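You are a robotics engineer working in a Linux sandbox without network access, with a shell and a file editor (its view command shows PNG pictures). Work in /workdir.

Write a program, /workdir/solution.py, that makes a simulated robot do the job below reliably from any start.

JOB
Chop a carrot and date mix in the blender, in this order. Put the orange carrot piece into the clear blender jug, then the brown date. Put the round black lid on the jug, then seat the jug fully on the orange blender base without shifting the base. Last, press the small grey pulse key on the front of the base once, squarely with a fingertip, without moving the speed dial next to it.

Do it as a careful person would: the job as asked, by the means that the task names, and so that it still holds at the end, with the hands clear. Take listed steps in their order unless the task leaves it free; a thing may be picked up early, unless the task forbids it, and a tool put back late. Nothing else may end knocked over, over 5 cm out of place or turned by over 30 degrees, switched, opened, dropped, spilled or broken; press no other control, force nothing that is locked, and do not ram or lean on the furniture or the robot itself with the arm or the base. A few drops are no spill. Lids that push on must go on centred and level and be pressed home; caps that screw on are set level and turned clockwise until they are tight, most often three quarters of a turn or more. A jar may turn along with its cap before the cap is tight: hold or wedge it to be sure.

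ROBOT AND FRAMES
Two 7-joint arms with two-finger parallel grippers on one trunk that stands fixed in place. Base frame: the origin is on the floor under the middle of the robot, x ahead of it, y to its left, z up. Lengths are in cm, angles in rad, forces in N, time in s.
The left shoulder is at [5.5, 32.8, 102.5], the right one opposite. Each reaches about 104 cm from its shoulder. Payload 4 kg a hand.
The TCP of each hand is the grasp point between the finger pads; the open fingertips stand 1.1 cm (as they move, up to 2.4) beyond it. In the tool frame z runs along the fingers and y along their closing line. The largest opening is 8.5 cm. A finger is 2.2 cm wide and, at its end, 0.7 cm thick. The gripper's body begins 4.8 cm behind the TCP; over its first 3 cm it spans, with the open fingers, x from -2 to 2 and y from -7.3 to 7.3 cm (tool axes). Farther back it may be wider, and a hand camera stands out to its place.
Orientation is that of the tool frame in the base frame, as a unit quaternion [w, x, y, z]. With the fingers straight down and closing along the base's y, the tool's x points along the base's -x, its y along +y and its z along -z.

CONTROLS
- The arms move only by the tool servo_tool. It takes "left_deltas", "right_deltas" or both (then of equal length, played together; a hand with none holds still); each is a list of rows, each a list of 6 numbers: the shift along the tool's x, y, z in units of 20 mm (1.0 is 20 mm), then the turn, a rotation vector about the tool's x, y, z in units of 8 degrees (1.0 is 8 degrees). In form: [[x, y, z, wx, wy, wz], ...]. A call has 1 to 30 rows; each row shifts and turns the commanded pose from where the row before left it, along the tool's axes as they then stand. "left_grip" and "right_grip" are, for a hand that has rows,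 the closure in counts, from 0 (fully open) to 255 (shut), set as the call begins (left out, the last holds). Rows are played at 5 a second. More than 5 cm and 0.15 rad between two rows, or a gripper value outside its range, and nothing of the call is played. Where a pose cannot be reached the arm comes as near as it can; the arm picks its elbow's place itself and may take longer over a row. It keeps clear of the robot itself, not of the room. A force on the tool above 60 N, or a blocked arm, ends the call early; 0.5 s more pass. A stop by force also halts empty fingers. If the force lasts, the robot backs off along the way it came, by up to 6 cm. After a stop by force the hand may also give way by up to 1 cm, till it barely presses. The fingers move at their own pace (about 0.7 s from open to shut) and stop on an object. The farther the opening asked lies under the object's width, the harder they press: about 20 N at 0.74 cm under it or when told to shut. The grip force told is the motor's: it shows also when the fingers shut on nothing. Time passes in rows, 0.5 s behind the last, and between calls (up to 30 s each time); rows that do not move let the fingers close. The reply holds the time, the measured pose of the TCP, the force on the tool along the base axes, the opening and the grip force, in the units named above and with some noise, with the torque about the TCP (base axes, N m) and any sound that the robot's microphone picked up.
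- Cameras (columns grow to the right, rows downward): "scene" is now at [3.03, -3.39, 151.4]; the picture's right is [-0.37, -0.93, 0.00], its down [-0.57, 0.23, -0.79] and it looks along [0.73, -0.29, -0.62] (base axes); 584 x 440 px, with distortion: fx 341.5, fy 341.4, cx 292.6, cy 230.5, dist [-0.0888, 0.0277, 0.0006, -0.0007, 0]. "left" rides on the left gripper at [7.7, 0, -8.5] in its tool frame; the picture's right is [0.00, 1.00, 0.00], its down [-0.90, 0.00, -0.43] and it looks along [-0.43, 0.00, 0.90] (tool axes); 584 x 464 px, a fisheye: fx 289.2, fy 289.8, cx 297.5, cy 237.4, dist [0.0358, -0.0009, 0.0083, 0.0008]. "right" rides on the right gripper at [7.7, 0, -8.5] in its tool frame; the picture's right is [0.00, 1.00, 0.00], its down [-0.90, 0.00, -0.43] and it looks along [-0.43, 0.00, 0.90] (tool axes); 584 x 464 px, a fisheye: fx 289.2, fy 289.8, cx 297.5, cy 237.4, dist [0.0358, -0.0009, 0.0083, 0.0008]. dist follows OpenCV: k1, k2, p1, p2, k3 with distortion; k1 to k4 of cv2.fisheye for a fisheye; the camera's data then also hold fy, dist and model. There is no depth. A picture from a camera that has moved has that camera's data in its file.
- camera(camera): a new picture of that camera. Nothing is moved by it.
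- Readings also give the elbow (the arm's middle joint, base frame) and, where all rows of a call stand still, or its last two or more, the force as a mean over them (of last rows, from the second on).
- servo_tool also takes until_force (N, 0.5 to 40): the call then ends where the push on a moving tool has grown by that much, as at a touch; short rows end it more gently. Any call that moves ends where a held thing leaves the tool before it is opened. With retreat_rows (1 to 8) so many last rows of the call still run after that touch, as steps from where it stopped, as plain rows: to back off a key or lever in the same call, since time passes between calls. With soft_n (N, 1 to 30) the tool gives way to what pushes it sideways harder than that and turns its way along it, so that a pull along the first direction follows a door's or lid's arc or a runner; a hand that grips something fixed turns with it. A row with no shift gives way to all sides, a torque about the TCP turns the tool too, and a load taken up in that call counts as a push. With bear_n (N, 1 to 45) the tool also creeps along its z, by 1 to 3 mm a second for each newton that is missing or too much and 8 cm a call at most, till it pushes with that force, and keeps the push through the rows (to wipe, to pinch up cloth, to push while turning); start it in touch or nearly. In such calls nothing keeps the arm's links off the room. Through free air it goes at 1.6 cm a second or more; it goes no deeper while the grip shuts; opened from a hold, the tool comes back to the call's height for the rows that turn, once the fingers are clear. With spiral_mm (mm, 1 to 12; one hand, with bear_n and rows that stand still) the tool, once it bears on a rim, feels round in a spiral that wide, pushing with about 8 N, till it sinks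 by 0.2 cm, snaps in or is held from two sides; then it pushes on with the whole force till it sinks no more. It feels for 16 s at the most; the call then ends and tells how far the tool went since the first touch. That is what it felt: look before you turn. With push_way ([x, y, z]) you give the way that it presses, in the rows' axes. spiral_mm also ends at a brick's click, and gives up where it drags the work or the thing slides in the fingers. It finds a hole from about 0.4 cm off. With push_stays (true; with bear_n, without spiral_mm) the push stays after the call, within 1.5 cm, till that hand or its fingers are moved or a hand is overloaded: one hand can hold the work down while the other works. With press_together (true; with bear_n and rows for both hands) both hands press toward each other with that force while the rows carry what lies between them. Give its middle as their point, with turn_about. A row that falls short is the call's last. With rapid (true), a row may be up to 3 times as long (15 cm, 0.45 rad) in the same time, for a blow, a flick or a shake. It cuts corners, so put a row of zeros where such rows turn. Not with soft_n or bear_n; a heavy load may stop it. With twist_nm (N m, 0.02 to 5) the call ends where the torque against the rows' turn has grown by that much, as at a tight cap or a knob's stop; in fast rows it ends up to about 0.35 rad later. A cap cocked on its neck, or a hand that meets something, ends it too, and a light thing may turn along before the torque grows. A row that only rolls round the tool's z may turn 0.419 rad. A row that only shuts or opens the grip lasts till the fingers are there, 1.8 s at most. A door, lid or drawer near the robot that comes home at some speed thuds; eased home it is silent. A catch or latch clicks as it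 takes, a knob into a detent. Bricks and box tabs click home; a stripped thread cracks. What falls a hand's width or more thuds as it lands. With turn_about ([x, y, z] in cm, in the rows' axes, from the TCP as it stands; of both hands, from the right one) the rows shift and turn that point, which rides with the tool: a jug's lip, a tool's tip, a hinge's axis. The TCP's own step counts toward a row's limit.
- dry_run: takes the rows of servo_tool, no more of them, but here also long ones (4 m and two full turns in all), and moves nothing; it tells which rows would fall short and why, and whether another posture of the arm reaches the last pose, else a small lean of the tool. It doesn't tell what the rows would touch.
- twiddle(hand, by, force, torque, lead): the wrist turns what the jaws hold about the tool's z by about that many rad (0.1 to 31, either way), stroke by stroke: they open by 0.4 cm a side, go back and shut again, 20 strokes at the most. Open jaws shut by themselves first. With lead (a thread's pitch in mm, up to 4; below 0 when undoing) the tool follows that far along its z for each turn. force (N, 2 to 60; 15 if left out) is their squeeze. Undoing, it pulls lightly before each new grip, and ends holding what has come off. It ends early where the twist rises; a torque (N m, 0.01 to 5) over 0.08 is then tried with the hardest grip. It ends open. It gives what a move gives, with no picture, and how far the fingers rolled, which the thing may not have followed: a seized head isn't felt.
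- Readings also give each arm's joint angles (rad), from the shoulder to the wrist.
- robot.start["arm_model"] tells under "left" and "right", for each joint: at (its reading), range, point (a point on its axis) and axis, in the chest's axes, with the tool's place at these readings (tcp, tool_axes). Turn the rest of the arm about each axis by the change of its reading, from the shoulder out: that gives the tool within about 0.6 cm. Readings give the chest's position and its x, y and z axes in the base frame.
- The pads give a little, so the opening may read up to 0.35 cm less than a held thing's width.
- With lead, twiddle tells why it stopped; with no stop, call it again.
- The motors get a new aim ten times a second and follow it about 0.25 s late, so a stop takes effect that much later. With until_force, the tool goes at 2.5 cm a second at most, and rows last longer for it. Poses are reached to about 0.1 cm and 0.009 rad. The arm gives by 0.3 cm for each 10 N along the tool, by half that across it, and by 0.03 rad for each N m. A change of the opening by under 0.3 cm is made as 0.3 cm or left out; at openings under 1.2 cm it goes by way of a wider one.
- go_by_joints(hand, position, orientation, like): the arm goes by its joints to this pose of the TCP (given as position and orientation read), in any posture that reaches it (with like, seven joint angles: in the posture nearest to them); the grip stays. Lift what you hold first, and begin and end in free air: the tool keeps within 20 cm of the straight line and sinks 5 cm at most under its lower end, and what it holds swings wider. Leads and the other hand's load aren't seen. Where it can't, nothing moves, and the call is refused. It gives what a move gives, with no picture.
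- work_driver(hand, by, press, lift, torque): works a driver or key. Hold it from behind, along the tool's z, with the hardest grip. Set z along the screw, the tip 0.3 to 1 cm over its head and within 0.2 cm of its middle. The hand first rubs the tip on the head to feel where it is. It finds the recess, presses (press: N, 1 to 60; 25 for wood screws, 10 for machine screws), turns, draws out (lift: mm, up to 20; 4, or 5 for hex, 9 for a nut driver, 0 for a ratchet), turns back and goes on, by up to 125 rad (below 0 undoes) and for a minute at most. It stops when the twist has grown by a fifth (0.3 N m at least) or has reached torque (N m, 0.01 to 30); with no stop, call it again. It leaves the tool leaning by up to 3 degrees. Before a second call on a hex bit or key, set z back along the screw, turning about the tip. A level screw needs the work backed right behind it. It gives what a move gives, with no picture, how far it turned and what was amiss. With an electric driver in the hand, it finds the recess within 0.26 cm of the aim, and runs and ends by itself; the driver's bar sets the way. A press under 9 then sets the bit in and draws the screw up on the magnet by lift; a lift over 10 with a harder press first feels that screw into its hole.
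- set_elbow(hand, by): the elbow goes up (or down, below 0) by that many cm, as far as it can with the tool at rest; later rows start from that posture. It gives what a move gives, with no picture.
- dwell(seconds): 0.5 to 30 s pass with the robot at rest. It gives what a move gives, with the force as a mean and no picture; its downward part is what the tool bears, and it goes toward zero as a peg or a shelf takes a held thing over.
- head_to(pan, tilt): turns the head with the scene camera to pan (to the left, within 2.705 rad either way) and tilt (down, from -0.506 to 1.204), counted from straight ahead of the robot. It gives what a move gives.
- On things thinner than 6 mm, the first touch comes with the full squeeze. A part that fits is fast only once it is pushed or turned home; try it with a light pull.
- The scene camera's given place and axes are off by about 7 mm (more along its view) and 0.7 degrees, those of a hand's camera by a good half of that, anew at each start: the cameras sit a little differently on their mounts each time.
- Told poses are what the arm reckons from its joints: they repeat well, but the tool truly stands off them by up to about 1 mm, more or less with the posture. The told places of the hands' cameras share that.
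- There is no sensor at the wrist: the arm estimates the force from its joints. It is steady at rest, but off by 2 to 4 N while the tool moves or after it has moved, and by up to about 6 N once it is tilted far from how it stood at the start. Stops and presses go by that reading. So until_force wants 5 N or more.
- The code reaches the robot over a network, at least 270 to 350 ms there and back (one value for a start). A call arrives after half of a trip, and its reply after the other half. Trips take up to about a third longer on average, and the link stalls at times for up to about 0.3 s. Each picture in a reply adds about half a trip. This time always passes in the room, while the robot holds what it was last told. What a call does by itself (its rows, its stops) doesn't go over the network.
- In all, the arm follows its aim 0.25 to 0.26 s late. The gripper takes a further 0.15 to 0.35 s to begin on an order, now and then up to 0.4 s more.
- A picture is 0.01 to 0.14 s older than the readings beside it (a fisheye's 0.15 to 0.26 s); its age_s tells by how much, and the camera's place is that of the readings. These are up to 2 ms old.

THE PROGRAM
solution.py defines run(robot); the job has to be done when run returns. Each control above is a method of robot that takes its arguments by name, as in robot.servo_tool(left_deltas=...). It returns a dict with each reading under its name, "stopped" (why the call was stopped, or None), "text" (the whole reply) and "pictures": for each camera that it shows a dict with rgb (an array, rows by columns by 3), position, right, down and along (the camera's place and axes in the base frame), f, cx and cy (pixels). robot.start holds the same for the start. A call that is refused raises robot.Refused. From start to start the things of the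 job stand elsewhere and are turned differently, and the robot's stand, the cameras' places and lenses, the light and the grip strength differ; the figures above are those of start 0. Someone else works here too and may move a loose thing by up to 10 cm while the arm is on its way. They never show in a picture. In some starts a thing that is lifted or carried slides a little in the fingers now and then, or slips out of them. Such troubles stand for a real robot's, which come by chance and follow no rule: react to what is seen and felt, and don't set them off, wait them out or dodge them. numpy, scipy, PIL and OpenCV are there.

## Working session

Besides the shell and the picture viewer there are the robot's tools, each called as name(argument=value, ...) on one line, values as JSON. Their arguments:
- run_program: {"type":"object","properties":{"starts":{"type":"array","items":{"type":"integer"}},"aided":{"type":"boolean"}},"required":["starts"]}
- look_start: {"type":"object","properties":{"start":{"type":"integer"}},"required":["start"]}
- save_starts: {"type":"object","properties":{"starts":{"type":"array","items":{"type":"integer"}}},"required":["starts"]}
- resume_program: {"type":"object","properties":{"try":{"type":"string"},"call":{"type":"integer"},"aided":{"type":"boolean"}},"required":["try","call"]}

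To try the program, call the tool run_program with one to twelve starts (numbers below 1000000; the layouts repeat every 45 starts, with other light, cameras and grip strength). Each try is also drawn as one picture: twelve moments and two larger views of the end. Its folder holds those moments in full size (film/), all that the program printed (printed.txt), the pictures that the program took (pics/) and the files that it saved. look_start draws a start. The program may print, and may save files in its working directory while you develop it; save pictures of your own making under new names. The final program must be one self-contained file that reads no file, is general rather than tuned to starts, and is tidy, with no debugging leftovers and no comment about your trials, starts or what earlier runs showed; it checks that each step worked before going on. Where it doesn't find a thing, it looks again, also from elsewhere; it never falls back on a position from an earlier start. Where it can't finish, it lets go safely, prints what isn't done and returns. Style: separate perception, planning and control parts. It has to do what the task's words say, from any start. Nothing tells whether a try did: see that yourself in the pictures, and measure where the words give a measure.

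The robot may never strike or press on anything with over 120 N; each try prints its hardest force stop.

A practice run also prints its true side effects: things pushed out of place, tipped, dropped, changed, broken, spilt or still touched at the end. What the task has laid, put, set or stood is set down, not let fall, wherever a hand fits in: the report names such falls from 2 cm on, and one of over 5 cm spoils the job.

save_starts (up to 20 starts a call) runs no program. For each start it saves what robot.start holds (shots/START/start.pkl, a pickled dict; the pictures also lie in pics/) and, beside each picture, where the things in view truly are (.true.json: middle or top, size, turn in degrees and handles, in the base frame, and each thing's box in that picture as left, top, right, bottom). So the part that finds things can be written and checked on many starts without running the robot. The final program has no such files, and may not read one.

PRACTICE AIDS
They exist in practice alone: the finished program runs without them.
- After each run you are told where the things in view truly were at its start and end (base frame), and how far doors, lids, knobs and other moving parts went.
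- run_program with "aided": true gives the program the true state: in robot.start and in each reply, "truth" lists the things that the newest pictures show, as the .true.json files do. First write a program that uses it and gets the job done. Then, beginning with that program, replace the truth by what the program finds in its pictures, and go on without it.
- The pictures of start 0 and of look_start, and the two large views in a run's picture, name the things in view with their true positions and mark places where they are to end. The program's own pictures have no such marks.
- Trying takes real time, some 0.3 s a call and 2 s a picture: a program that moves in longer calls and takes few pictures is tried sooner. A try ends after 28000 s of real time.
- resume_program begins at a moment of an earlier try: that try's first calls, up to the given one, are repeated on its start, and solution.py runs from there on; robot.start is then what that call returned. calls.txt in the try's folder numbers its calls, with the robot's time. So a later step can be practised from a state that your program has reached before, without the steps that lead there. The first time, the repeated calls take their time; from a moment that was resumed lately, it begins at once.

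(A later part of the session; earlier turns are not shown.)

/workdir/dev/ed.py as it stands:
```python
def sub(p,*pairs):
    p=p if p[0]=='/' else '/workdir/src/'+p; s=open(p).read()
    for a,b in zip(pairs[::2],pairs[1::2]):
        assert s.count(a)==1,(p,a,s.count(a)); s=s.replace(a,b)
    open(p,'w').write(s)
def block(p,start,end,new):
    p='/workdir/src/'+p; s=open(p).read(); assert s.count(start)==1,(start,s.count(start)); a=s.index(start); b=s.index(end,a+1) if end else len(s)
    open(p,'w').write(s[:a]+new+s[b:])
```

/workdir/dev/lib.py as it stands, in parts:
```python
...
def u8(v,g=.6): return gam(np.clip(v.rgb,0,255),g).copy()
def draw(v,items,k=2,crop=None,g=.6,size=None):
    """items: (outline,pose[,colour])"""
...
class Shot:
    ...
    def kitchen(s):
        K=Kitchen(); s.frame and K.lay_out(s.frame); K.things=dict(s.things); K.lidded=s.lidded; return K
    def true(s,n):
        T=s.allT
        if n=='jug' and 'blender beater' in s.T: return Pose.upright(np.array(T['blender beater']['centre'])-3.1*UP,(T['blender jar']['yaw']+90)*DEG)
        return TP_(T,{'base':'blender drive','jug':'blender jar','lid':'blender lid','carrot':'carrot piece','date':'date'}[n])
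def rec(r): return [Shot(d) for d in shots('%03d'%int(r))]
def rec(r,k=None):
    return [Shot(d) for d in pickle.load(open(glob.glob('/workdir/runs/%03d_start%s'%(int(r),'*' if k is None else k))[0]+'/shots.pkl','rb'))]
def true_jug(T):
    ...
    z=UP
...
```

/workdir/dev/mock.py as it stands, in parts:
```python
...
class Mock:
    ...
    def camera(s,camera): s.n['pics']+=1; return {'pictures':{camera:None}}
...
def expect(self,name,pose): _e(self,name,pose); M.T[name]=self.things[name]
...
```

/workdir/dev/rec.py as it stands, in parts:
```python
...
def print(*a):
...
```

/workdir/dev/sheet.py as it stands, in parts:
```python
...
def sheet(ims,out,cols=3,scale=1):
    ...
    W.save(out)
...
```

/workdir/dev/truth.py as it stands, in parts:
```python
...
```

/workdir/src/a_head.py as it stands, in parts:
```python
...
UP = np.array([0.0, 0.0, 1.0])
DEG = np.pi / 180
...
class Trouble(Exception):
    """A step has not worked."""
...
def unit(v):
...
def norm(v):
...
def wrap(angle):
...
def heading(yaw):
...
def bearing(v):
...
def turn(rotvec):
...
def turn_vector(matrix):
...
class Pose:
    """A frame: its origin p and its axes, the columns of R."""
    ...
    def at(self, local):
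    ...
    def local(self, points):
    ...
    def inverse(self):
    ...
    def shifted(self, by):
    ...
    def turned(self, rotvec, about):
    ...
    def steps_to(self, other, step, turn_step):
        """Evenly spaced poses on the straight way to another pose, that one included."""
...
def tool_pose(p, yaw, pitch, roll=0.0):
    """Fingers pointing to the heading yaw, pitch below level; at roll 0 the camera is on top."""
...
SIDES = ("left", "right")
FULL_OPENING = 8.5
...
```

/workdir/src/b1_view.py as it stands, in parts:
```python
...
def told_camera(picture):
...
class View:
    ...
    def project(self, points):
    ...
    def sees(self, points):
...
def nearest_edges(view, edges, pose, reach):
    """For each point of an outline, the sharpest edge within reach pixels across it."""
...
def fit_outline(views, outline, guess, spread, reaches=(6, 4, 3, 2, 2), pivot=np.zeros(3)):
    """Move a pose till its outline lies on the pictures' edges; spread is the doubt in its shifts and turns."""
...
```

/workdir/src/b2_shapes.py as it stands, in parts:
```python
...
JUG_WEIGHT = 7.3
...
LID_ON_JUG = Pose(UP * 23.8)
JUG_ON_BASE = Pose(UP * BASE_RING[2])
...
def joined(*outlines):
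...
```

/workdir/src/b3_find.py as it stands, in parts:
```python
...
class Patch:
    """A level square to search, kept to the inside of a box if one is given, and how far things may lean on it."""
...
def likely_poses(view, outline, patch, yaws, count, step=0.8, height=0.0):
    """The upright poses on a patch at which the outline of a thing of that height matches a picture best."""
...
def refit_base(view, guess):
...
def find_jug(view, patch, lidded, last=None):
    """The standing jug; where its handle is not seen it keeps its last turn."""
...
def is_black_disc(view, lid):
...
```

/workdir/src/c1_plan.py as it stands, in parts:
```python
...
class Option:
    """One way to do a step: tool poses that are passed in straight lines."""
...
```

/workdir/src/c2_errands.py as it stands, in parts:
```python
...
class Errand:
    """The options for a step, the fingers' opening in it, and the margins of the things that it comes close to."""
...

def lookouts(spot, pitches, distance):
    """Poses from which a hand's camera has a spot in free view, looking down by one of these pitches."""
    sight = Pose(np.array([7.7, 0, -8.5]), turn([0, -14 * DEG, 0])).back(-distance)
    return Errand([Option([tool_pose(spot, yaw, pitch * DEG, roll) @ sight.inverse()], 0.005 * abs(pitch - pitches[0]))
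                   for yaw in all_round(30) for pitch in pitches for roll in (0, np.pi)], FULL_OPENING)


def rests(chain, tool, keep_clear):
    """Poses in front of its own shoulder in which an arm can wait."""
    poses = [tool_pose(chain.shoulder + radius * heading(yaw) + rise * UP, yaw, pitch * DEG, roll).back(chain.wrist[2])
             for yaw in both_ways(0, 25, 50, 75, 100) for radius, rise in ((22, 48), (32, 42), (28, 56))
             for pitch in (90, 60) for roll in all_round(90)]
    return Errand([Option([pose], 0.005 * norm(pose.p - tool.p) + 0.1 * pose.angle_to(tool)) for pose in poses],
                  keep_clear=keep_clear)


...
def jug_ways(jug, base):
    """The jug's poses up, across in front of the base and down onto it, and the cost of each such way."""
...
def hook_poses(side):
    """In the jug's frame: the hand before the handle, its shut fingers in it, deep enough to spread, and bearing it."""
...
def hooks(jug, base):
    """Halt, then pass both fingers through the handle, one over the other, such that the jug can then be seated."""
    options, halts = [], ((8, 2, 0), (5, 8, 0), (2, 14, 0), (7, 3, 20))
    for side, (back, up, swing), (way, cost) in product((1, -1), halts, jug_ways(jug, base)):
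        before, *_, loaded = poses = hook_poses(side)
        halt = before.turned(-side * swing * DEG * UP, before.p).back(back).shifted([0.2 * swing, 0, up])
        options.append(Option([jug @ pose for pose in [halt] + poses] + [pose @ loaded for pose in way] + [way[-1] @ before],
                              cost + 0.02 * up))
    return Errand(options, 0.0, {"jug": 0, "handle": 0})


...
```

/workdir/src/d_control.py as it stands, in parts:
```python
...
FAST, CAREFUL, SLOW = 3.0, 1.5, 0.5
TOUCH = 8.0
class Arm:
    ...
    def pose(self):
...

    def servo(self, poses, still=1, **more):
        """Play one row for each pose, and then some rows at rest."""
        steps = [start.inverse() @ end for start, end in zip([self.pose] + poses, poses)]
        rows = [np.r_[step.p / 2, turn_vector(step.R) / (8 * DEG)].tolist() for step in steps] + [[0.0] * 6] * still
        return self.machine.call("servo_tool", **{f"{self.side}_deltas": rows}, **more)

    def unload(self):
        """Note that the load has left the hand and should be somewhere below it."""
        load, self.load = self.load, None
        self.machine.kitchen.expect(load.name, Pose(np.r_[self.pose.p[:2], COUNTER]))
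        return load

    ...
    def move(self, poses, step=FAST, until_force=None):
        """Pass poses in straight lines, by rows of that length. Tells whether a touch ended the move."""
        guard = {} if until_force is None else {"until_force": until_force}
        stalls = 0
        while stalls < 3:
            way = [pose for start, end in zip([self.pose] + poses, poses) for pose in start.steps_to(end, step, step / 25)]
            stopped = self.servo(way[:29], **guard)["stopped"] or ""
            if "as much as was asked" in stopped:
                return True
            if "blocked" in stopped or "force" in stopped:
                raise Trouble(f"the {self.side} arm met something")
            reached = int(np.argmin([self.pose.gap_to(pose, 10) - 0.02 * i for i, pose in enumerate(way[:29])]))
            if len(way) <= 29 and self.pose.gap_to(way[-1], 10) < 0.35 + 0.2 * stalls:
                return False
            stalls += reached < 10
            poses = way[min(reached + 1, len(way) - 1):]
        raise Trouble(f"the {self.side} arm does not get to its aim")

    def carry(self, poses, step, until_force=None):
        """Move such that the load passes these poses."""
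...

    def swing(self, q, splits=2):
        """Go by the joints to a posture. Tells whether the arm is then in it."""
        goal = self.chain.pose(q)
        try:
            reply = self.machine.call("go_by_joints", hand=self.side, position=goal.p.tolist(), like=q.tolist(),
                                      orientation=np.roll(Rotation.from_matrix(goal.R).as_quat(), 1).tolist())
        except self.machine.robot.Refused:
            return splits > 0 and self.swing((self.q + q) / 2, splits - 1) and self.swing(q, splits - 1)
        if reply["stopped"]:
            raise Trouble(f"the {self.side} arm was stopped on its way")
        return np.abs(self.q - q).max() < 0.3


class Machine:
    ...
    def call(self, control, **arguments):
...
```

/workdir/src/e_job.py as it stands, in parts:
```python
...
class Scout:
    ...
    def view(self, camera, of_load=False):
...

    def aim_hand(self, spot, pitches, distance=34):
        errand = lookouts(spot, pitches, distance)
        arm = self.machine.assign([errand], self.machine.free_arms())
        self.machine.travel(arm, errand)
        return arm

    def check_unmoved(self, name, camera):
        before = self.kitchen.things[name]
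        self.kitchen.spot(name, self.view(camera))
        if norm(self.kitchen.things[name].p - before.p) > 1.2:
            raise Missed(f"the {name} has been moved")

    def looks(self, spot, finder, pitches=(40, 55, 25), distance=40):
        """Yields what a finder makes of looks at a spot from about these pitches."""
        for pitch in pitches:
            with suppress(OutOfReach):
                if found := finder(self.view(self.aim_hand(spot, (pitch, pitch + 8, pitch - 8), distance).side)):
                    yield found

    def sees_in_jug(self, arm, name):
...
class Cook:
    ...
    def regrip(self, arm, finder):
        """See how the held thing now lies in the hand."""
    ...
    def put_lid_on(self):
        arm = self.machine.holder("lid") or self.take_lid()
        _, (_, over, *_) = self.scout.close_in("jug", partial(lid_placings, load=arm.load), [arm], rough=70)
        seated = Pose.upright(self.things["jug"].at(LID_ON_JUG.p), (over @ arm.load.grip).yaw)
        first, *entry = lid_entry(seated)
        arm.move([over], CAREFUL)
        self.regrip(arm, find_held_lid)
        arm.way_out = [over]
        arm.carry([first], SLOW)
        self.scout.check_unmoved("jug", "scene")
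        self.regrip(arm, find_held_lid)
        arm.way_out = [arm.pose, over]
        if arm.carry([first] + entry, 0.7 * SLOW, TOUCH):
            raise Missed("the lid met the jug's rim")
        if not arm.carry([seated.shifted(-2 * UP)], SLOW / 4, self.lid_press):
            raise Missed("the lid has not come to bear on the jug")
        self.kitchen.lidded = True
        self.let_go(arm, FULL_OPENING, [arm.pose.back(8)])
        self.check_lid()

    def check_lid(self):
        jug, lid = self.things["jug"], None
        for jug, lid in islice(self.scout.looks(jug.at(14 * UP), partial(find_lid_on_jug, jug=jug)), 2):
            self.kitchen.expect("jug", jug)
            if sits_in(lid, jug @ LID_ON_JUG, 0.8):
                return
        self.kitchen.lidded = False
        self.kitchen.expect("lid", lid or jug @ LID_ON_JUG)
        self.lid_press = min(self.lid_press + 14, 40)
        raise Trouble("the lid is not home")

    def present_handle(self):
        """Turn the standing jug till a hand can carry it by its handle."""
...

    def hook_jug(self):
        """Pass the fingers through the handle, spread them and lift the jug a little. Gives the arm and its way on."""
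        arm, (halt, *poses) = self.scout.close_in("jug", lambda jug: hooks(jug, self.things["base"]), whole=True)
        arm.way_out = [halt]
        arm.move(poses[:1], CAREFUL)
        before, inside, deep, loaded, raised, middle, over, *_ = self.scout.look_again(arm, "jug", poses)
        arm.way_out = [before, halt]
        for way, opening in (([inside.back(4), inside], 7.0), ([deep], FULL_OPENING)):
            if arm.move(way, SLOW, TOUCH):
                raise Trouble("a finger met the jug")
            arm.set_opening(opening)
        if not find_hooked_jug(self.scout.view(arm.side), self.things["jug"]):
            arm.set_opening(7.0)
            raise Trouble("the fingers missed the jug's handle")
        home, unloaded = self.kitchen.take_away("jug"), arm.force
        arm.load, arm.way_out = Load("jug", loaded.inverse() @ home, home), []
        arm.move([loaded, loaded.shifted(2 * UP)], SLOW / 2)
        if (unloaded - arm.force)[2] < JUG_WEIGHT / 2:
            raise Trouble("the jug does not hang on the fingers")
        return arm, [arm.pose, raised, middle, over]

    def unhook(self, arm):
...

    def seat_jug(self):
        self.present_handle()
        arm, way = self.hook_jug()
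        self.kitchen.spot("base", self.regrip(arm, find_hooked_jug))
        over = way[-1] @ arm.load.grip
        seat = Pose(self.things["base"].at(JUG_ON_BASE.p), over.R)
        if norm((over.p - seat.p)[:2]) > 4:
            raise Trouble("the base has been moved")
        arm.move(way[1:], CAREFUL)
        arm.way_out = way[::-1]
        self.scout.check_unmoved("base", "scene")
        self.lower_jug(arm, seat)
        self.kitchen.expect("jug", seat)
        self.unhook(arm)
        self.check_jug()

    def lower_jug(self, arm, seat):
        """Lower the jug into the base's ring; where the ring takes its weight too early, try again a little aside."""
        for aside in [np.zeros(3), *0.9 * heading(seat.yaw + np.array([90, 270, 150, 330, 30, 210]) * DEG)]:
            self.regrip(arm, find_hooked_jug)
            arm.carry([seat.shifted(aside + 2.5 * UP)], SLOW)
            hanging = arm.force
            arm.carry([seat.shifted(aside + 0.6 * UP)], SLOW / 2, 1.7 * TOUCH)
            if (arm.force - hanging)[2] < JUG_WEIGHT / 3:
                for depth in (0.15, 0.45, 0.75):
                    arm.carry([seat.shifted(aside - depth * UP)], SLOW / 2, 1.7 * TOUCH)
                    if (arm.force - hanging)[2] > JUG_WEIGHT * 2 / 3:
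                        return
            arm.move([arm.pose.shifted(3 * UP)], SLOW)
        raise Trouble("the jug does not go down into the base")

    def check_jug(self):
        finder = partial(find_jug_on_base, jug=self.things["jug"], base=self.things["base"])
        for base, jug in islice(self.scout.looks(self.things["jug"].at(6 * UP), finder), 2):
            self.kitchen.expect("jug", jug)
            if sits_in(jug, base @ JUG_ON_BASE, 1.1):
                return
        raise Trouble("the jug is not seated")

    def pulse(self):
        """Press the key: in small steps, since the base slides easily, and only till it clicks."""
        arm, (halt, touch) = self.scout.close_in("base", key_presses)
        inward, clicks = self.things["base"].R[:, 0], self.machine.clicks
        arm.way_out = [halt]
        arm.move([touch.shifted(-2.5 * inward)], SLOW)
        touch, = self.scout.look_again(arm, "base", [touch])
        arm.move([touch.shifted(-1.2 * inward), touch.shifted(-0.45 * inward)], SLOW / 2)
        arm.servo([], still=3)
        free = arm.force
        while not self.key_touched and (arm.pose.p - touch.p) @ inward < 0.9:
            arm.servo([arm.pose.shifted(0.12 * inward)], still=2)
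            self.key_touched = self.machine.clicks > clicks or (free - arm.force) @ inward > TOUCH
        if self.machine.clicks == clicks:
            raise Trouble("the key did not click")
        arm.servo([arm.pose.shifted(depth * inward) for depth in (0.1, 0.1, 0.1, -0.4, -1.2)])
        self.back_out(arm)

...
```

```bash
cd /workdir/dev && cat > t13.py <<'EOF'
# residual mount error from true poses
from lib import *
from scipy.optimize import least_squares
for a in sys.argv[1:]:
    r,k=map(int,a.split(':')); S=rec(r,k); B=next(s for s in S if 'blender drive' in s.allT).true('base')
    for h in SIDES:
        obs=[]; last=[s for s in S if s.cam==h][-1]; mount=last.tools[h].inverse()@last.camera; told=last.tools[h].inverse()@told_camera(last.pic)
        for i,s in enumerate(S):
            if s.cam!=h: continue
            v=s.view
            items=[('base',joined(base_outline,key_outline),B)]
            if 'blender lid' in s.T and not any(s.loads.values()) and s.T['blender lid']['tilt']==0: items.append(('lid',lid_outline,s.true('lid')))
            if 'blender beater' in s.T and 'blender jar' in s.T and s.T['blender jar']['tilt']==0 and 'jug' in s.things: items.append(('jug',joined(foot_outline,wall_outline,handle_outline)if s.lidded else joined(foot_outline,wall_outline,rim_outline),s.true('jug')))
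            for n,o,P in items:
                if not v.sees(P.p+5*UP): continue
                m=fit_outline([v],o,P,(1,1,.5,0,0,.05),(8,5,3,2,2))
                if m.support<.6 or m.seen<30: continue
                e=o(m.pose.local(v.eye)); px,nm,w,seen=nearest_edges(v,e,m.pose,2); ok=w>.5
                obs.append((i,n,v,s.tools[h],P.at(e.points[ok]),px[ok],nm[ok]))
        if len(obs)<8: continue
        def res(x,sep=False):
            out=[]
            for i,n,v,T,pts,px,nm in obs:
                v.camera=T@Pose(x[:3],turn(x[3:6]*DEG))@mount
                if n=='base': pts=Pose(B.p+x[6:9],B.R@turn(UP*x[9]*DEG)).at(B.local(pts))
                out.append(((v.project(pts)-px)*nm).sum(-1))
            return out if sep else np.r_[np.concatenate(out),x[6:9]*100,x[9]*5]
        x=least_squares(res,np.zeros(10),loss='soft_l1').x
        x2=least_squares(lambda y:res(np.r_[0,0,0,y]),np.zeros(7),loss='soft_l1').x
        E=mount@told.inverse()
        print(a,h,len(obs),'finger cal: cam shift',mount.p-told.p,'rot',turn_vector(E.R)/DEG,'| resid at TCP',x[:3],x[3:6],'base',x[6:],'| rot only',x2[:3],'rms %.2f -> %.2f / %.2f'%tuple(np.abs(res(y)).mean() for y in (np.zeros(10),x,np.r_[0,0,0,x2])),flush=True)
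EOF
(./py t13.py 21:1 21:2 20:0 20:26 > /tmp/a.txt & ./py t13.py 20:1 20:2 19:0 19:26; wait; cat /tmp/a.txt)
```

```text
20:1 right 37 finger cal: cam shift [-0.26 -0.09  0.55] rot [-0.03 -0.24  0.14] | resid at TCP [ 0.02  0.14 -0.06] [-0.07 -0.04 -0.01] base [-0.13  0.07 -0.07 -0.23] | rot only [-0.3  -0.05 -0.12] rms 1.14 -> 0.58 / 0.64
20:2 left 31 finger cal: cam shift [ 0.21 -0.1  -0.77] rot [ 0.05 -0.23  0.27] | resid at TCP [-0.12  0.07 -0.06] [-0.   -0.04  0.12] base [-0.07 -0.15  0.02  0.89] | rot only [-0.17 -0.27  0.15] rms 1.10 -> 0.80 / 0.86
19:0 right 78 finger cal: cam shift [ 0.19 -0.11 -0.29] rot [-0.04 -0.17 -0.22] | resid at TCP [-0.05 -0.07  0.03] [-0.03 -0.25 -0.08] base [-0.08  0.12  0.03 -0.03] | rot only [ 0.11 -0.34  0.02] rms 0.95 -> 0.62 / 0.65
19:26 right 43 finger cal: cam shift [-0.05  0.17  0.1 ] rot [-0.19  0.42 -0.14] | resid at TCP [-0.06  0.04 -0.01] [-0.21 -0.02  0.04] base [-0.   -0.02 -0.02  0.38] | rot only [-0.29 -0.15  0.06] rms 0.79 -> 0.47 / 0.49
21:1 right 27 finger cal: cam shift [-0.26 -0.1   0.54] rot [-0.05 -0.21  0.13] | resid at TCP [ 0.01  0.03 -0.1 ] [ 0.23 -0.1  -0.14] base [-0.01  0.05 -0.1   0.02] | rot only [ 0.2  -0.11 -0.12] rms 1.20 -> 0.61 / 0.65
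21:2 left 40 finger cal: cam shift [ 0.21 -0.11 -0.77] rot [ 0.03 -0.26  0.24] | resid at TCP [-0.08  0.02 -0.09] [ 0.22 -0.26  0.33] base [-0.05 -0.21  0.06  0.64] | rot only [ 0.17 -0.42  0.25] rms 1.78 -> 0.87 / 0.92
20:0 left 10 finger cal: cam shift [-0.5   0.47  0.04] rot [-0.07 -0.09  0.23] | resid at TCP [-0.22  0.07 -0.09] [ 0.02  0.21 -0.11] base [-0.07 -0.01 -0.01 -0.06] | rot only [-0.08 -0.13 -0.2 ] rms 0.85 -> 0.45 / 0.48
20:0 right 20 finger cal: cam shift [ 0.19 -0.12 -0.3 ] rot [-0.09 -0.15 -0.24] | resid at TCP [-0.06  0.03  0.07] [ 0.01 -0.09 -0.02] base [-0.02  0.02 -0.   -0.01] | rot only [-0.01 -0.18  0.02] rms 0.69 -> 0.53 / 0.54
20:26 right 32 finger cal: cam shift [-0.05  0.18  0.1 ] rot [-0.15  0.42 -0.13] | resid at TCP [-0.07  0.05 -0.07] [ 0.14 -0.15  0.03] base [ 0.01 -0.04  0.01  0.31] | rot only [ 0.03 -0.33  0.01] rms 0.88 -> 0.48 / 0.52
```

```bash
cd /workdir/dev && cat > /tmp/v.py <<'EOF'
from lib import *
ims=[]
J=joined(foot_outline,wall_outline,top_outline,handle_outline)
for k,i in ((1,19),(2,23),(2,29),(2,31),(2,33),(2,32)):
    s=rec(21,k)[i]; v=s.view; j=true_jug(s.T) or s.true('jug')
    ims.append(draw(v,[(J,j),(base_outline,s.true('base'),(255,0,0))] if 0 else [],k=1.1) if 0 else cv2.resize(u8(v),(642,510)))
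sheet(ims,3,'/tmp/s.png') if 0 else cv2.imwrite('/tmp/s.png',np.vstack([np.hstack(ims[:3]),np.hstack(ims[3:])])[...,::-1])
EOF
./py /tmp/v.py
```

```text
(no output)
```

View /tmp/s.png

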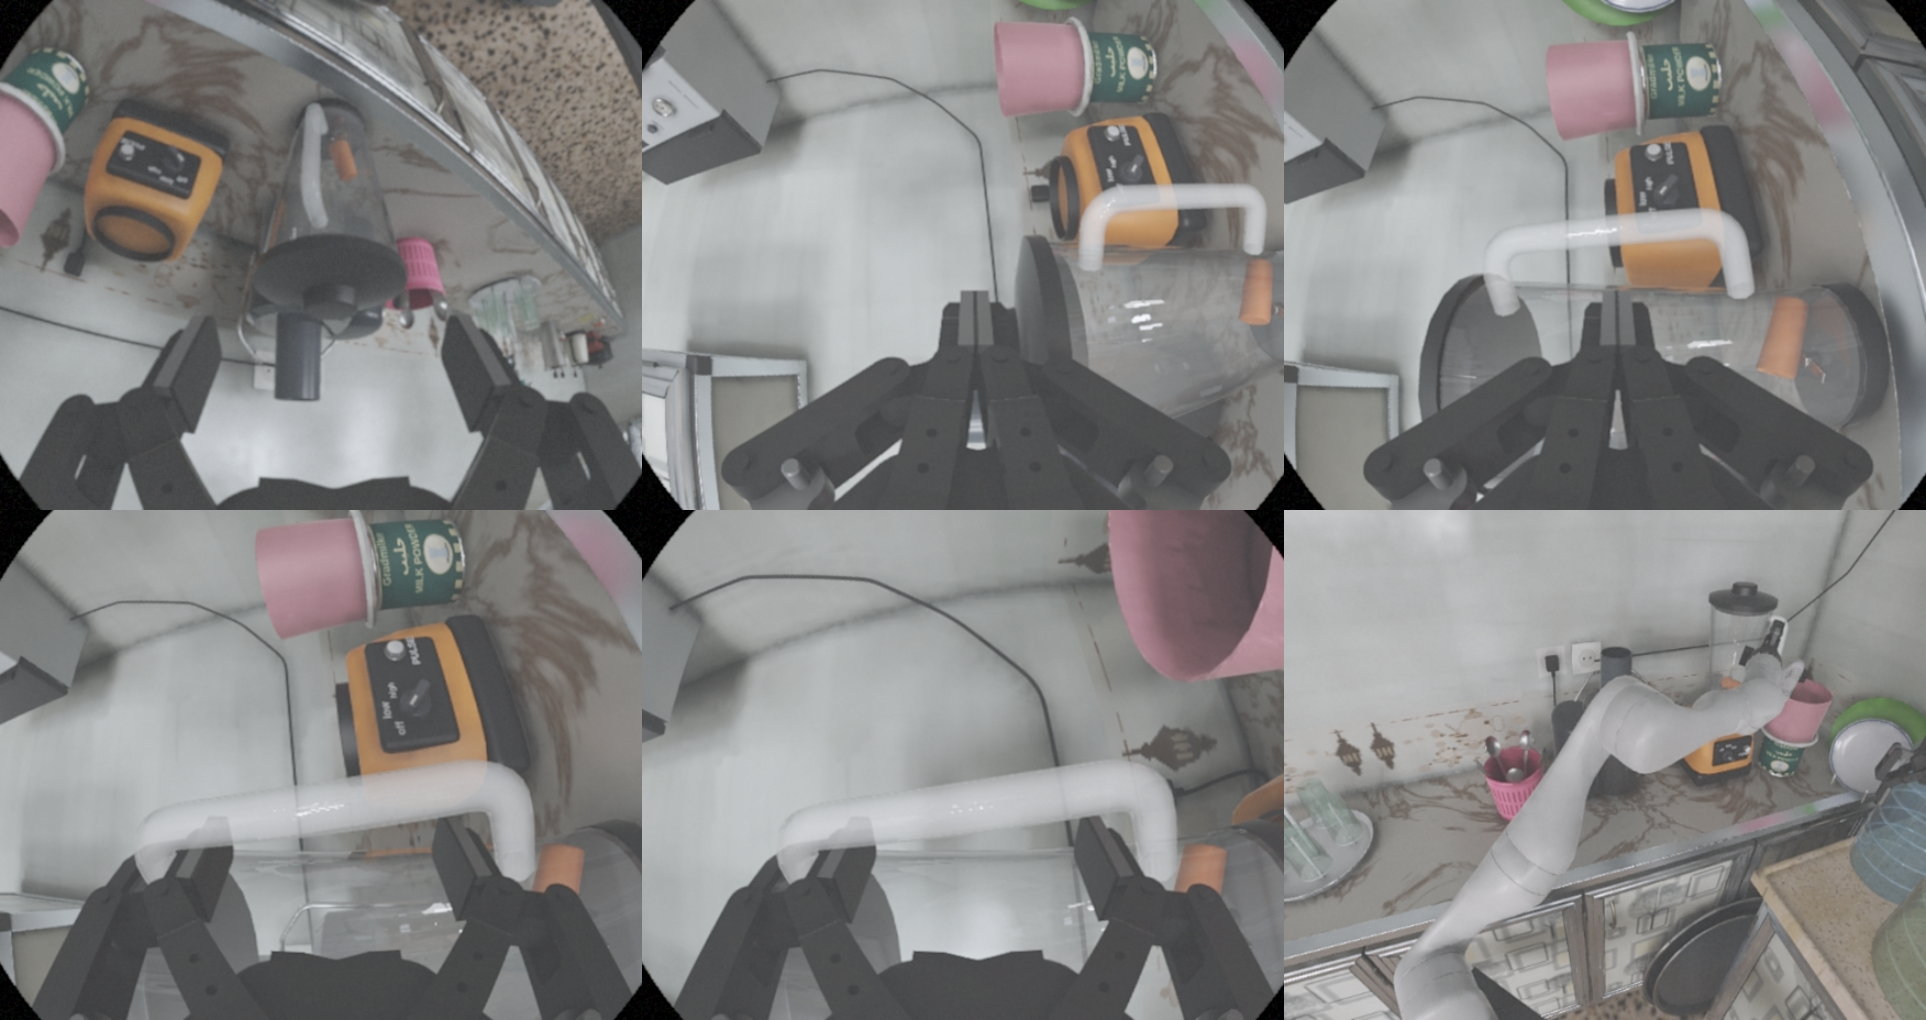

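```bash
cd /workdir/dev
cat > /tmp/v.py <<'EOF'
from lib import *
for k,i in ((2,23),(2,26),(2,28),(1,19),(1,20),(1,21),(1,22),(2,25),(2,27)):
    s=rec(21,k)[i]; v=s.view; j=s.things['jug']
    body=joined(foot_outline,wall_outline,top_outline)
    m=fit_outline([v],body,j,(1,1,.3,0,0,0),(8,5,3,2,2)); h=fit_outline([v],handle_outline,j,(.2,.2,.2,0,0,.06)); b=fit_outline([v],joined(body,handle_outline),j,(1,1,.3,0,0,.06),(8,5,3,2,2))
    o=fit_outline([v],joined(foot_outline,wall_outline,handle_outline),m.pose,(.5,.5,.2,0,0,.06))
    print(k,i,*['%s %.2f %d %s'%(n,x.support,x.seen,x.pose.p-j.p) for n,x in (('body',m),('handle',h),('both',b),('own',o))])
EOF
./py /tmp/v.py
```

```text
2 23 body 0.37 66 [ 0.1  -0.2   0.21] handle 0.37 48 [-0.03 -0.01  0.27] both 0.58 114 [-0.04 -0.52  0.3 ] own 0.59 90 [-0.02 -0.51  0.25]
2 26 body 0.36 65 [-0.17 -0.19 -0.02] handle 0.96 48 [-0.03 -0.41 -0.05] both 0.58 112 [-0.3  -0.46  0.06] own 0.60 88 [-0.27 -0.44 -0.01]
2 28 body 0.35 64 [-0.19 -0.26 -0.04] handle 0.96 48 [ 0.01 -0.39 -0.09] both 0.60 111 [-0.27 -0.43  0.01] own 0.61 86 [-0.25 -0.41 -0.05]
1 19 body 0.50 135 [ 0.01  0.21 -0.2 ] handle 0.95 44 [-0.17  0.   -0.05] both 0.62 179 [-0.04  0.19 -0.17] own 0.68 131 [-0.11  0.2  -0.12]
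1 20 body 0.46 133 [-0.03  0.12 -0.15] handle 0.90 44 [-0.14  0.   -0.02] both 0.58 177 [-0.07  0.11 -0.11] own 0.63 129 [-0.14  0.15 -0.09]
1 21 body 0.49 136 [-0.11  0.24 -0.09] handle 0.90 44 [-0.15  0.02 -0.08] both 0.59 180 [-0.13  0.23 -0.08] own 0.68 132 [-0.19  0.21  0.  ]
1 22 body 0.43 96 [ 0.    0.   -0.15] handle 0.11 44 [-0.01  0.    0.  ] both 0.32 140 [ 0.   -0.   -0.15] own 0.12 92 [-0.52  0.28 -0.13]
2 25 body 0.47 96 [ 0.26 -0.06  0.28] handle 0.42 40 [ 0.06 -0.21  0.11] both 0.46 134 [ 0.25 -0.06  0.28] own 0.18 88 [ 0.28 -0.14  0.29]
2 27 body 0.69 91 [-0.03 -0.01  0.06] handle 0.00 33 [0. 0. 0.] both 0.51 123 [-0.03 -0.01  0.06] own 0.48 104 [-0.03 -0.02  0.04]
```

```bash
cd /workdir/dev && cat > /tmp/v.py <<'EOF'
from lib import *
for k,i in ((1,19),(1,20),(1,21)):
    s=rec(21,k)[i]; v=s.view; j=s.things['jug']
    m=find_jug(v,Patch(j.p,4),True,j); print(m.support,m.seen,m.whole,m.pose.p-j.p)
    patch=Patch(m.pose.at(LID_ON_JUG.p),4,lean=.06)
    for g in likely_poses(v, lid_outline, patch, [0.0], 3)+[m.pose@LID_ON_JUG]:
        l=fit_outline([v], lid_outline, g, (1, 1, 0.15 + 10 * patch.lean, patch.lean, patch.lean, 0),(10, 6, 4, 3, 2, 2))
        print('   ',l.support,l.seen,l.pose.p-patch.centre,l.pose.tilt/DEG,is_black_disc(v,l.pose))
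EOF
./py /tmp/v.py
```

```text
0.613287302368846 179 True [-0.02  0.2  -0.2 ]
    0.39124170939127606 48 [-0.31 -0.46  0.41] 0.9615786595266499 False
    0.2898198366165161 48 [-2.4  -1.33  0.18] 1.9595128146390606 False
    0.21477131048838297 48 [ 0.9  -1.56  0.29] 2.083328225068381 False
    0.4940832853317261 48 [-0.09 -0.33  0.6 ] 3.4658332292352543 False
0.5791621666170109 177 True [-0.05  0.11 -0.13]
    0.4792451858520508 48 [-0.01 -0.12  0.04] 0.6160989916104747 False
    0.21335109074910483 48 [-1.36 -1.76  0.52] 1.9242642848337348 False
    0.21332061290740967 48 [ 1.12 -2.86  0.33] 1.0626540077769644 False
    0.497391939163208 48 [ 0.1   0.04 -0.05] 0.4296871007876271 False
0.597818120320638 180 True [-0.12  0.24 -0.09]
    0.506547729174296 48 [ 0.1  -0.43  0.28] 2.1635647399795337 False
    0.3172587553660075 48 [ 0.79 -1.92  0.15] 3.2698347011721753 False
    0.40489550431569415 48 [-1.36 -0.08 -0.21] 1.571914428275641 False
    0.47832266489664715 48 [ 0.2  -0.37  0.24] 1.9558198640631193 False
```

```bash
cd /workdir/dev && cat > /tmp/e3.py <<'EOF'
from ed import *
block('c2_errands.py','def lookouts(','def rests(','''def lookouts(spot, pitches, distance, gaze=None):
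    """Poses from which a hand's camera looks down on a spot by one of these pitches, best toward the heading gaze."""
    sight = Pose(np.array([7.7, 0, -8.5]), turn([0, -14 * DEG, 0])).back(-distance)
    return Errand([Option([tool_pose(spot, yaw, pitch * DEG, roll) @ sight.inverse()],
                          0.005 * abs(pitch - pitches[0]) + (0 if gaze is None else wrap(yaw - gaze) ** 2 / 2))
                   for yaw in all_round(30) for pitch in pitches for roll in (0, np.pi)], FULL_OPENING)


''')
sub('c2_errands.py','''    options, halts = [], ((8, 2, 0), (5, 8, 0), (2, 14, 0), (7, 3, 20))
    for side, (back, up, swing), (way, cost) in product((1, -1), halts, jug_ways(jug, base)):
        before, *_, loaded = poses = hook_poses(side)
        halt = before.turned(-side * swing * DEG * UP, before.p).back(back).shifted([0.2 * swing, 0, up])
        options.append(Option([jug @ pose for pose in [halt] + poses] + [pose @ loaded for pose in way] + [way[-1] @ before],
                              cost + 0.02 * up))
''','''    options, halts = [], ((8, 0, 0), (6, 15, 0), (5, 28, 0), (7, 5, 20))
    for side, (back, pitch, swing), (way, cost) in product((1, -1), halts, jug_ways(jug, base)):
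        before, *_, loaded = poses = hook_poses(side)
        halt = before.turned(-side * DEG * np.array([pitch, 0, swing]), before.p).back(back)
        poses = [jug @ pose for pose in [halt.shifted([0.2 * swing, 0, 2 + 0.1 * pitch])] + poses]
        options.append(Option(poses + [pose @ loaded for pose in way] + [way[-1] @ before], cost + 0.01 * pitch))
''')
block('d_control.py','    def servo(','    def unload(','''    def servo(self, poses, still=1, **more):
        """Play one row for each pose, and then some rows at rest. Tells whether a touch ended them."""
        steps = [start.inverse() @ end for start, end in zip([self.pose] + poses, poses)]
        rows = [np.r_[step.p / 2, turn_vector(step.R) / (8 * DEG)].tolist() for step in steps] + [[0.0] * 6] * still
        stopped = self.machine.call("servo_tool", **{f"{self.side}_deltas": rows}, **more)["stopped"] or ""
        touched = "as much as was asked" in stopped
        if not touched and ("blocked" in stopped or "force" in stopped):
            raise Trouble(f"the {self.side} arm met something")
        return touched

''')
sub('d_control.py','''            stopped = self.servo(way[:29], **guard)["stopped"] or ""
            if "as much as was asked" in stopped:
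                return True
            if "blocked" in stopped or "force" in stopped:
                raise Trouble(f"the {self.side} arm met something")
''','''            if self.servo(way[:29], **guard):
                return True
''','''    def swing(self''','''    def lower(self, by, until_force):
        """Aim lower, without making up for what holds the hand back. Tells whether that force was met."""
        return self.servo(self.pose.steps_to(self.pose.shifted(-by * UP), max(0.15, by / 26), 1), 3, until_force=until_force)

    def swing(self''')
sub('e_job.py','''    def aim_hand(self, spot, pitches, distance=34):
        errand = lookouts(spot, pitches, distance)
''','''    def aim_hand(self, spot, pitches, distance=34, gaze=None):
        errand = lookouts(spot, pitches, distance, gaze)
''','''        """Yields what a finder makes of looks at a spot from about these pitches."""
        for pitch in pitches:
            with suppress(OutOfReach):
                if found := finder(self.view(self.aim_hand(spot, (pitch, pitch + 8, pitch - 8), distance).side)):
                    yield found
''','''        """Yields what a finder makes of looks at a spot from about these pitches, each from another side."""
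        for pitch, gaze in zip(pitches, self.kitchen.frame.yaw + np.array([-40, -10, -70]) * DEG):
            with suppress(OutOfReach):
                arm = self.aim_hand(spot, (pitch, pitch + 8, pitch - 8), distance, gaze)
                if found := finder(self.view(arm.side)):
                    yield found

    def measure_base(self):
        """The base's pose from a close look at its ring."""
        ring = self.kitchen.things["base"].at(JUG_ON_BASE.p)
        for match in self.looks(ring, partial(self.kitchen.spot, "base"), (45, 35, 55), 25):
            return match.pose
        raise Trouble("the base was not found")
''','''        if not arm.carry([seated.shifted(-2 * UP)], SLOW / 4, self.lid_press):''','''        if not arm.lower(1.2 + 0.11 * self.lid_press, self.lid_press):''',
'min(self.lid_press + 14, 40)','min(self.lid_press + 12, 36)',
'''    def hook_jug(self):''','''    def hook_jug(self, base):''','''lambda jug: hooks(jug, self.things["base"]), whole=True)''','''partial(hooks, base=base), whole=True)''')
block('e_job.py','    def seat_jug(','    def check_jug(','''    def seat_jug(self):
        base = self.scout.measure_base()
        self.present_handle()
        arm, way = self.hook_jug(base)
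        self.regrip(arm, find_hooked_jug)
        self.scout.check_unmoved("base", arm.side, base)
        arm.move(way[1:], CAREFUL)
        arm.way_out = way[::-1]
        seat = Pose(base.at(JUG_ON_BASE.p), (way[-1] @ arm.load.grip).R)
        self.lower_jug(arm, seat)
        self.kitchen.expect("jug", seat)
        self.unhook(arm)
        self.check_jug()

    def lower_jug(self, arm, seat):
        """Lower the jug into the base's ring; where the ring takes its weight too early, try again a little aside."""
        for aside in [np.zeros(3), *0.75 * heading(seat.yaw + np.array([90, 270, 150, 330, 30, 210]) * DEG)]:
            self.regrip(arm, find_hooked_jug)
            arm.carry([seat.shifted(aside + 2.5 * UP)], SLOW)
            hanging = arm.force
            arm.lower(1.9, 1.5 * TOUCH)
            if (arm.force - hanging)[2] < JUG_WEIGHT / 2:
                for by in (0.8, 0.4, 0.4, 0.4):
                    arm.lower(by, 1.5 * TOUCH)
                    if (arm.force - hanging)[2] > JUG_WEIGHT * 2 / 3:
                        return
            arm.move([arm.pose.shifted(2 * UP)], SLOW)
        raise Trouble("the jug does not go down into the base")

''')
sub('e_job.py','''    def check_unmoved(self, name, camera):
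        before = self.kitchen.things[name]
''','''    def check_unmoved(self, name, camera, before=None):
        before = before or self.kitchen.things[name]
''','(0.1, 0.1, 0.1, -0.4, -1.2)','(0.15, 0.3, 0.3, 0.3, -0.4, -1.2)')
EOF
./py /tmp/e3.py; cat > /tmp/v.py <<'EOF'
from lib import *
R=[]
for r,k in ((21,1),(21,2),(20,0),(20,26),(19,0),(19,26),(20,2)):
    S=rec(r,k); B=next(s for s in S if 'blender drive' in s.allT).true('base')
    for i,s in enumerate(S):
        if s.cam=='scene' or norm(s.camera.p-B.p-17*UP)>50: continue
        row=[]
        for bias in (Pose(np.zeros(3)),Pose(np.array([-.06,.04,-.05]),turn([0,-.12*DEG,0]))):
            v=s.view; T=s.tools[s.cam]; v.camera=T@bias@T.inverse()@v.camera; v.eye=v.camera.p
            m=refit_base(v,B); e=B.local(m.pose.at(17*UP))-17*UP; row+=[*e]
        d=v.eye-B.p-17*UP
        if m.support>.55 and m.seen>70: R.append(row); print(r,k,i,s.cam[0],'d %d el %d az %d s %.2f n %d'%(norm(d),np.arcsin(unit(d)[2])/DEG,wrap(bearing(-d)-B.yaw)/DEG,m.support,m.seen),np.array(row))
R=np.array(R); print(R.mean(0),np.sqrt((R**2).mean(0)))
EOF
./py /tmp/v.py | tail -48
```

```text
19 0 27 r d 37 el 47 az -52 s 0.68 n 171 [ 0.13  0.    0.04  0.01 -0.    0.  ]
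19 0 31 r d 45 el -3 az -28 s 0.89 n 110 [ 0.08 -0.27 -0.03  0.14 -0.13 -0.06]
19 0 34 r d 45 el -3 az -28 s 0.89 n 110 [ 0.05 -0.19 -0.07  0.11 -0.06 -0.11]
19 0 37 r d 44 el -3 az -27 s 0.89 n 110 [ 0.05 -0.24 -0.07  0.11 -0.1  -0.1 ]
19 0 42 r d 45 el -3 az -27 s 0.91 n 110 [ 0.04 -0.26 -0.09  0.1  -0.13 -0.12]
19 0 45 r d 45 el -3 az -28 s 0.90 n 110 [ 0.05 -0.29 -0.06  0.12 -0.16 -0.09]
19 0 47 r d 44 el -3 az -27 s 0.88 n 110 [ 0.05 -0.29 -0.07  0.11 -0.15 -0.1 ]
19 0 51 r d 45 el -3 az -28 s 0.89 n 110 [ 0.03 -0.25 -0.09  0.09 -0.11 -0.12]
19 0 54 r d 45 el -3 az -28 s 0.89 n 110 [ 0.05 -0.28 -0.07  0.11 -0.14 -0.1 ]
19 0 56 r d 44 el -3 az -27 s 0.95 n 110 [-0.14 -0.15 -0.02 -0.08 -0.01 -0.05]
19 0 60 r d 45 el -3 az -28 s 0.88 n 110 [ 0.   -0.22 -0.08  0.06 -0.08 -0.12]
19 0 63 r d 44 el -3 az -27 s 0.90 n 110 [ 0.02 -0.26 -0.07 -0.07 -0.03 -0.05]
19 26 4 r d 41 el 31 az -41 s 0.81 n 136 [-0.05  0.02 -0.12  0.07 -0.   -0.04]
19 26 5 r d 43 el 29 az -40 s 0.81 n 129 [-0.13  0.18 -0.03  0.    0.13  0.03]
19 26 6 r d 38 el 16 az -40 s 0.70 n 94 [ 0.08 -0.05 -0.18  0.19 -0.08 -0.1 ]
19 26 7 r d 43 el 29 az -40 s 0.85 n 130 [ 0.01 -0.   -0.13  0.13 -0.02 -0.06]
19 26 8 r d 43 el 29 az -40 s 0.84 n 131 [ 0.02  0.01 -0.13  0.13 -0.01 -0.06]
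19 26 11 r d 38 el 41 az -57 s 0.66 n 169 [ 0.08  0.11 -0.15  0.03 -0.   -0.13]
19 26 13 r d 38 el 41 az -57 s 0.66 n 169 [ 0.05  0.1  -0.16  0.01 -0.02 -0.15]
19 26 16 r d 39 el 47 az -55 s 0.66 n 170 [ 0.11  0.12 -0.08  0.02  0.04 -0.12]
19 26 18 r d 38 el 45 az -51 s 0.62 n 171 [ 0.08  0.12 -0.05 -0.02  0.06 -0.07]
19 26 20 r d 35 el 31 az -20 s 0.88 n 135 [ 0.01  0.1  -0.   -0.05  0.02  0.01]
19 26 22 r d 36 el 31 az -20 s 0.86 n 136 [ 0.04  0.12 -0.02 -0.03  0.04 -0.01]
19 26 23 r d 40 el 41 az -42 s 0.77 n 169 [ 0.13  0.09 -0.13  0.02  0.04 -0.13]
19 26 24 r d 36 el 31 az -20 s 0.87 n 136 [ 0.02  0.11 -0.02 -0.04  0.03 -0.01]
19 26 25 r d 36 el 31 az -20 s 0.86 n 135 [ 0.02  0.09  0.02 -0.04  0.01  0.03]
19 26 27 r d 36 el 31 az -20 s 0.87 n 136 [ 0.    0.11  0.   -0.06  0.03  0.02]
19 26 28 r d 39 el 43 az -40 s 0.82 n 168 [ 0.06  0.13 -0.1   0.01  0.02 -0.09]
19 26 29 r d 36 el 31 az -20 s 0.85 n 135 [-0.01  0.07 -0.04 -0.08 -0.02 -0.02]
19 26 30 r d 35 el 31 az -20 s 0.89 n 135 [ 0.03  0.1  -0.   -0.03  0.01  0.  ]
19 26 32 r d 36 el 31 az -20 s 0.87 n 136 [ 0.    0.13 -0.   -0.06  0.04  0.  ]
19 26 33 r d 39 el 43 az -40 s 0.78 n 168 [ 0.07  0.15 -0.06  0.01  0.04 -0.05]
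19 26 34 r d 36 el 31 az -20 s 0.87 n 136 [ 0.03  0.11 -0.02 -0.04  0.04 -0.  ]
19 26 35 r d 35 el 31 az -20 s 0.87 n 135 [ 0.01  0.1  -0.02 -0.06  0.03  0.  ]
19 26 37 r d 36 el 31 az -20 s 0.86 n 137 [ 0.03  0.13 -0.02 -0.04  0.05 -0.01]
19 26 38 r d 39 el 43 az -40 s 0.79 n 168 [ 0.07  0.14 -0.08  0.01  0.03 -0.06]
19 26 39 r d 36 el 31 az -20 s 0.87 n 135 [ 0.02  0.1  -0.01 -0.05  0.02  0.01]
20 2 4 l d 35 el 48 az -48 s 0.61 n 116 [ 0.09 -0.05  0.08 -0.02  0.02  0.1 ]
20 2 6 l d 35 el 48 az -47 s 0.62 n 117 [ 0.07 -0.01  0.13 -0.05  0.06  0.17]
20 2 8 l d 35 el 47 az -53 s 0.59 n 146 [ 0.06  0.05  0.2  -0.06  0.06  0.23]
20 2 10 l d 35 el 47 az -53 s 0.60 n 147 [ 0.09  0.01  0.13 -0.03  0.02  0.15]
20 2 17 r d 48 el 27 az -36 s 0.89 n 154 [ 0.15 -0.07  0.01  0.01 -0.05 -0.04]
20 2 21 l d 37 el 50 az -50 s 0.64 n 149 [ 0.05 -0.02  0.24 -0.08  0.02  0.27]
20 2 23 l d 37 el 47 az -49 s 0.64 n 170 [ 0.04 -0.11  0.09 -0.07 -0.08  0.06]
20 2 26 l d 49 el 6 az -24 s 0.91 n 131 [-0.07 -0.6  -0.08 -0.02 -0.46 -0.12]
20 2 27 l d 44 el -3 az -22 s 0.93 n 110 [-0.21 -0.45 -0.06 -0.17 -0.31 -0.1 ]
20 2 28 l d 38 el 0 az -20 s 0.97 n 97 [-0.3  -0.37 -0.01 -0.27 -0.24 -0.05]
[-0.   -0.05 -0.03 -0.02 -0.03 -0.02] [0.12 0.18 0.13 0.14 0.13 0.12]
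```

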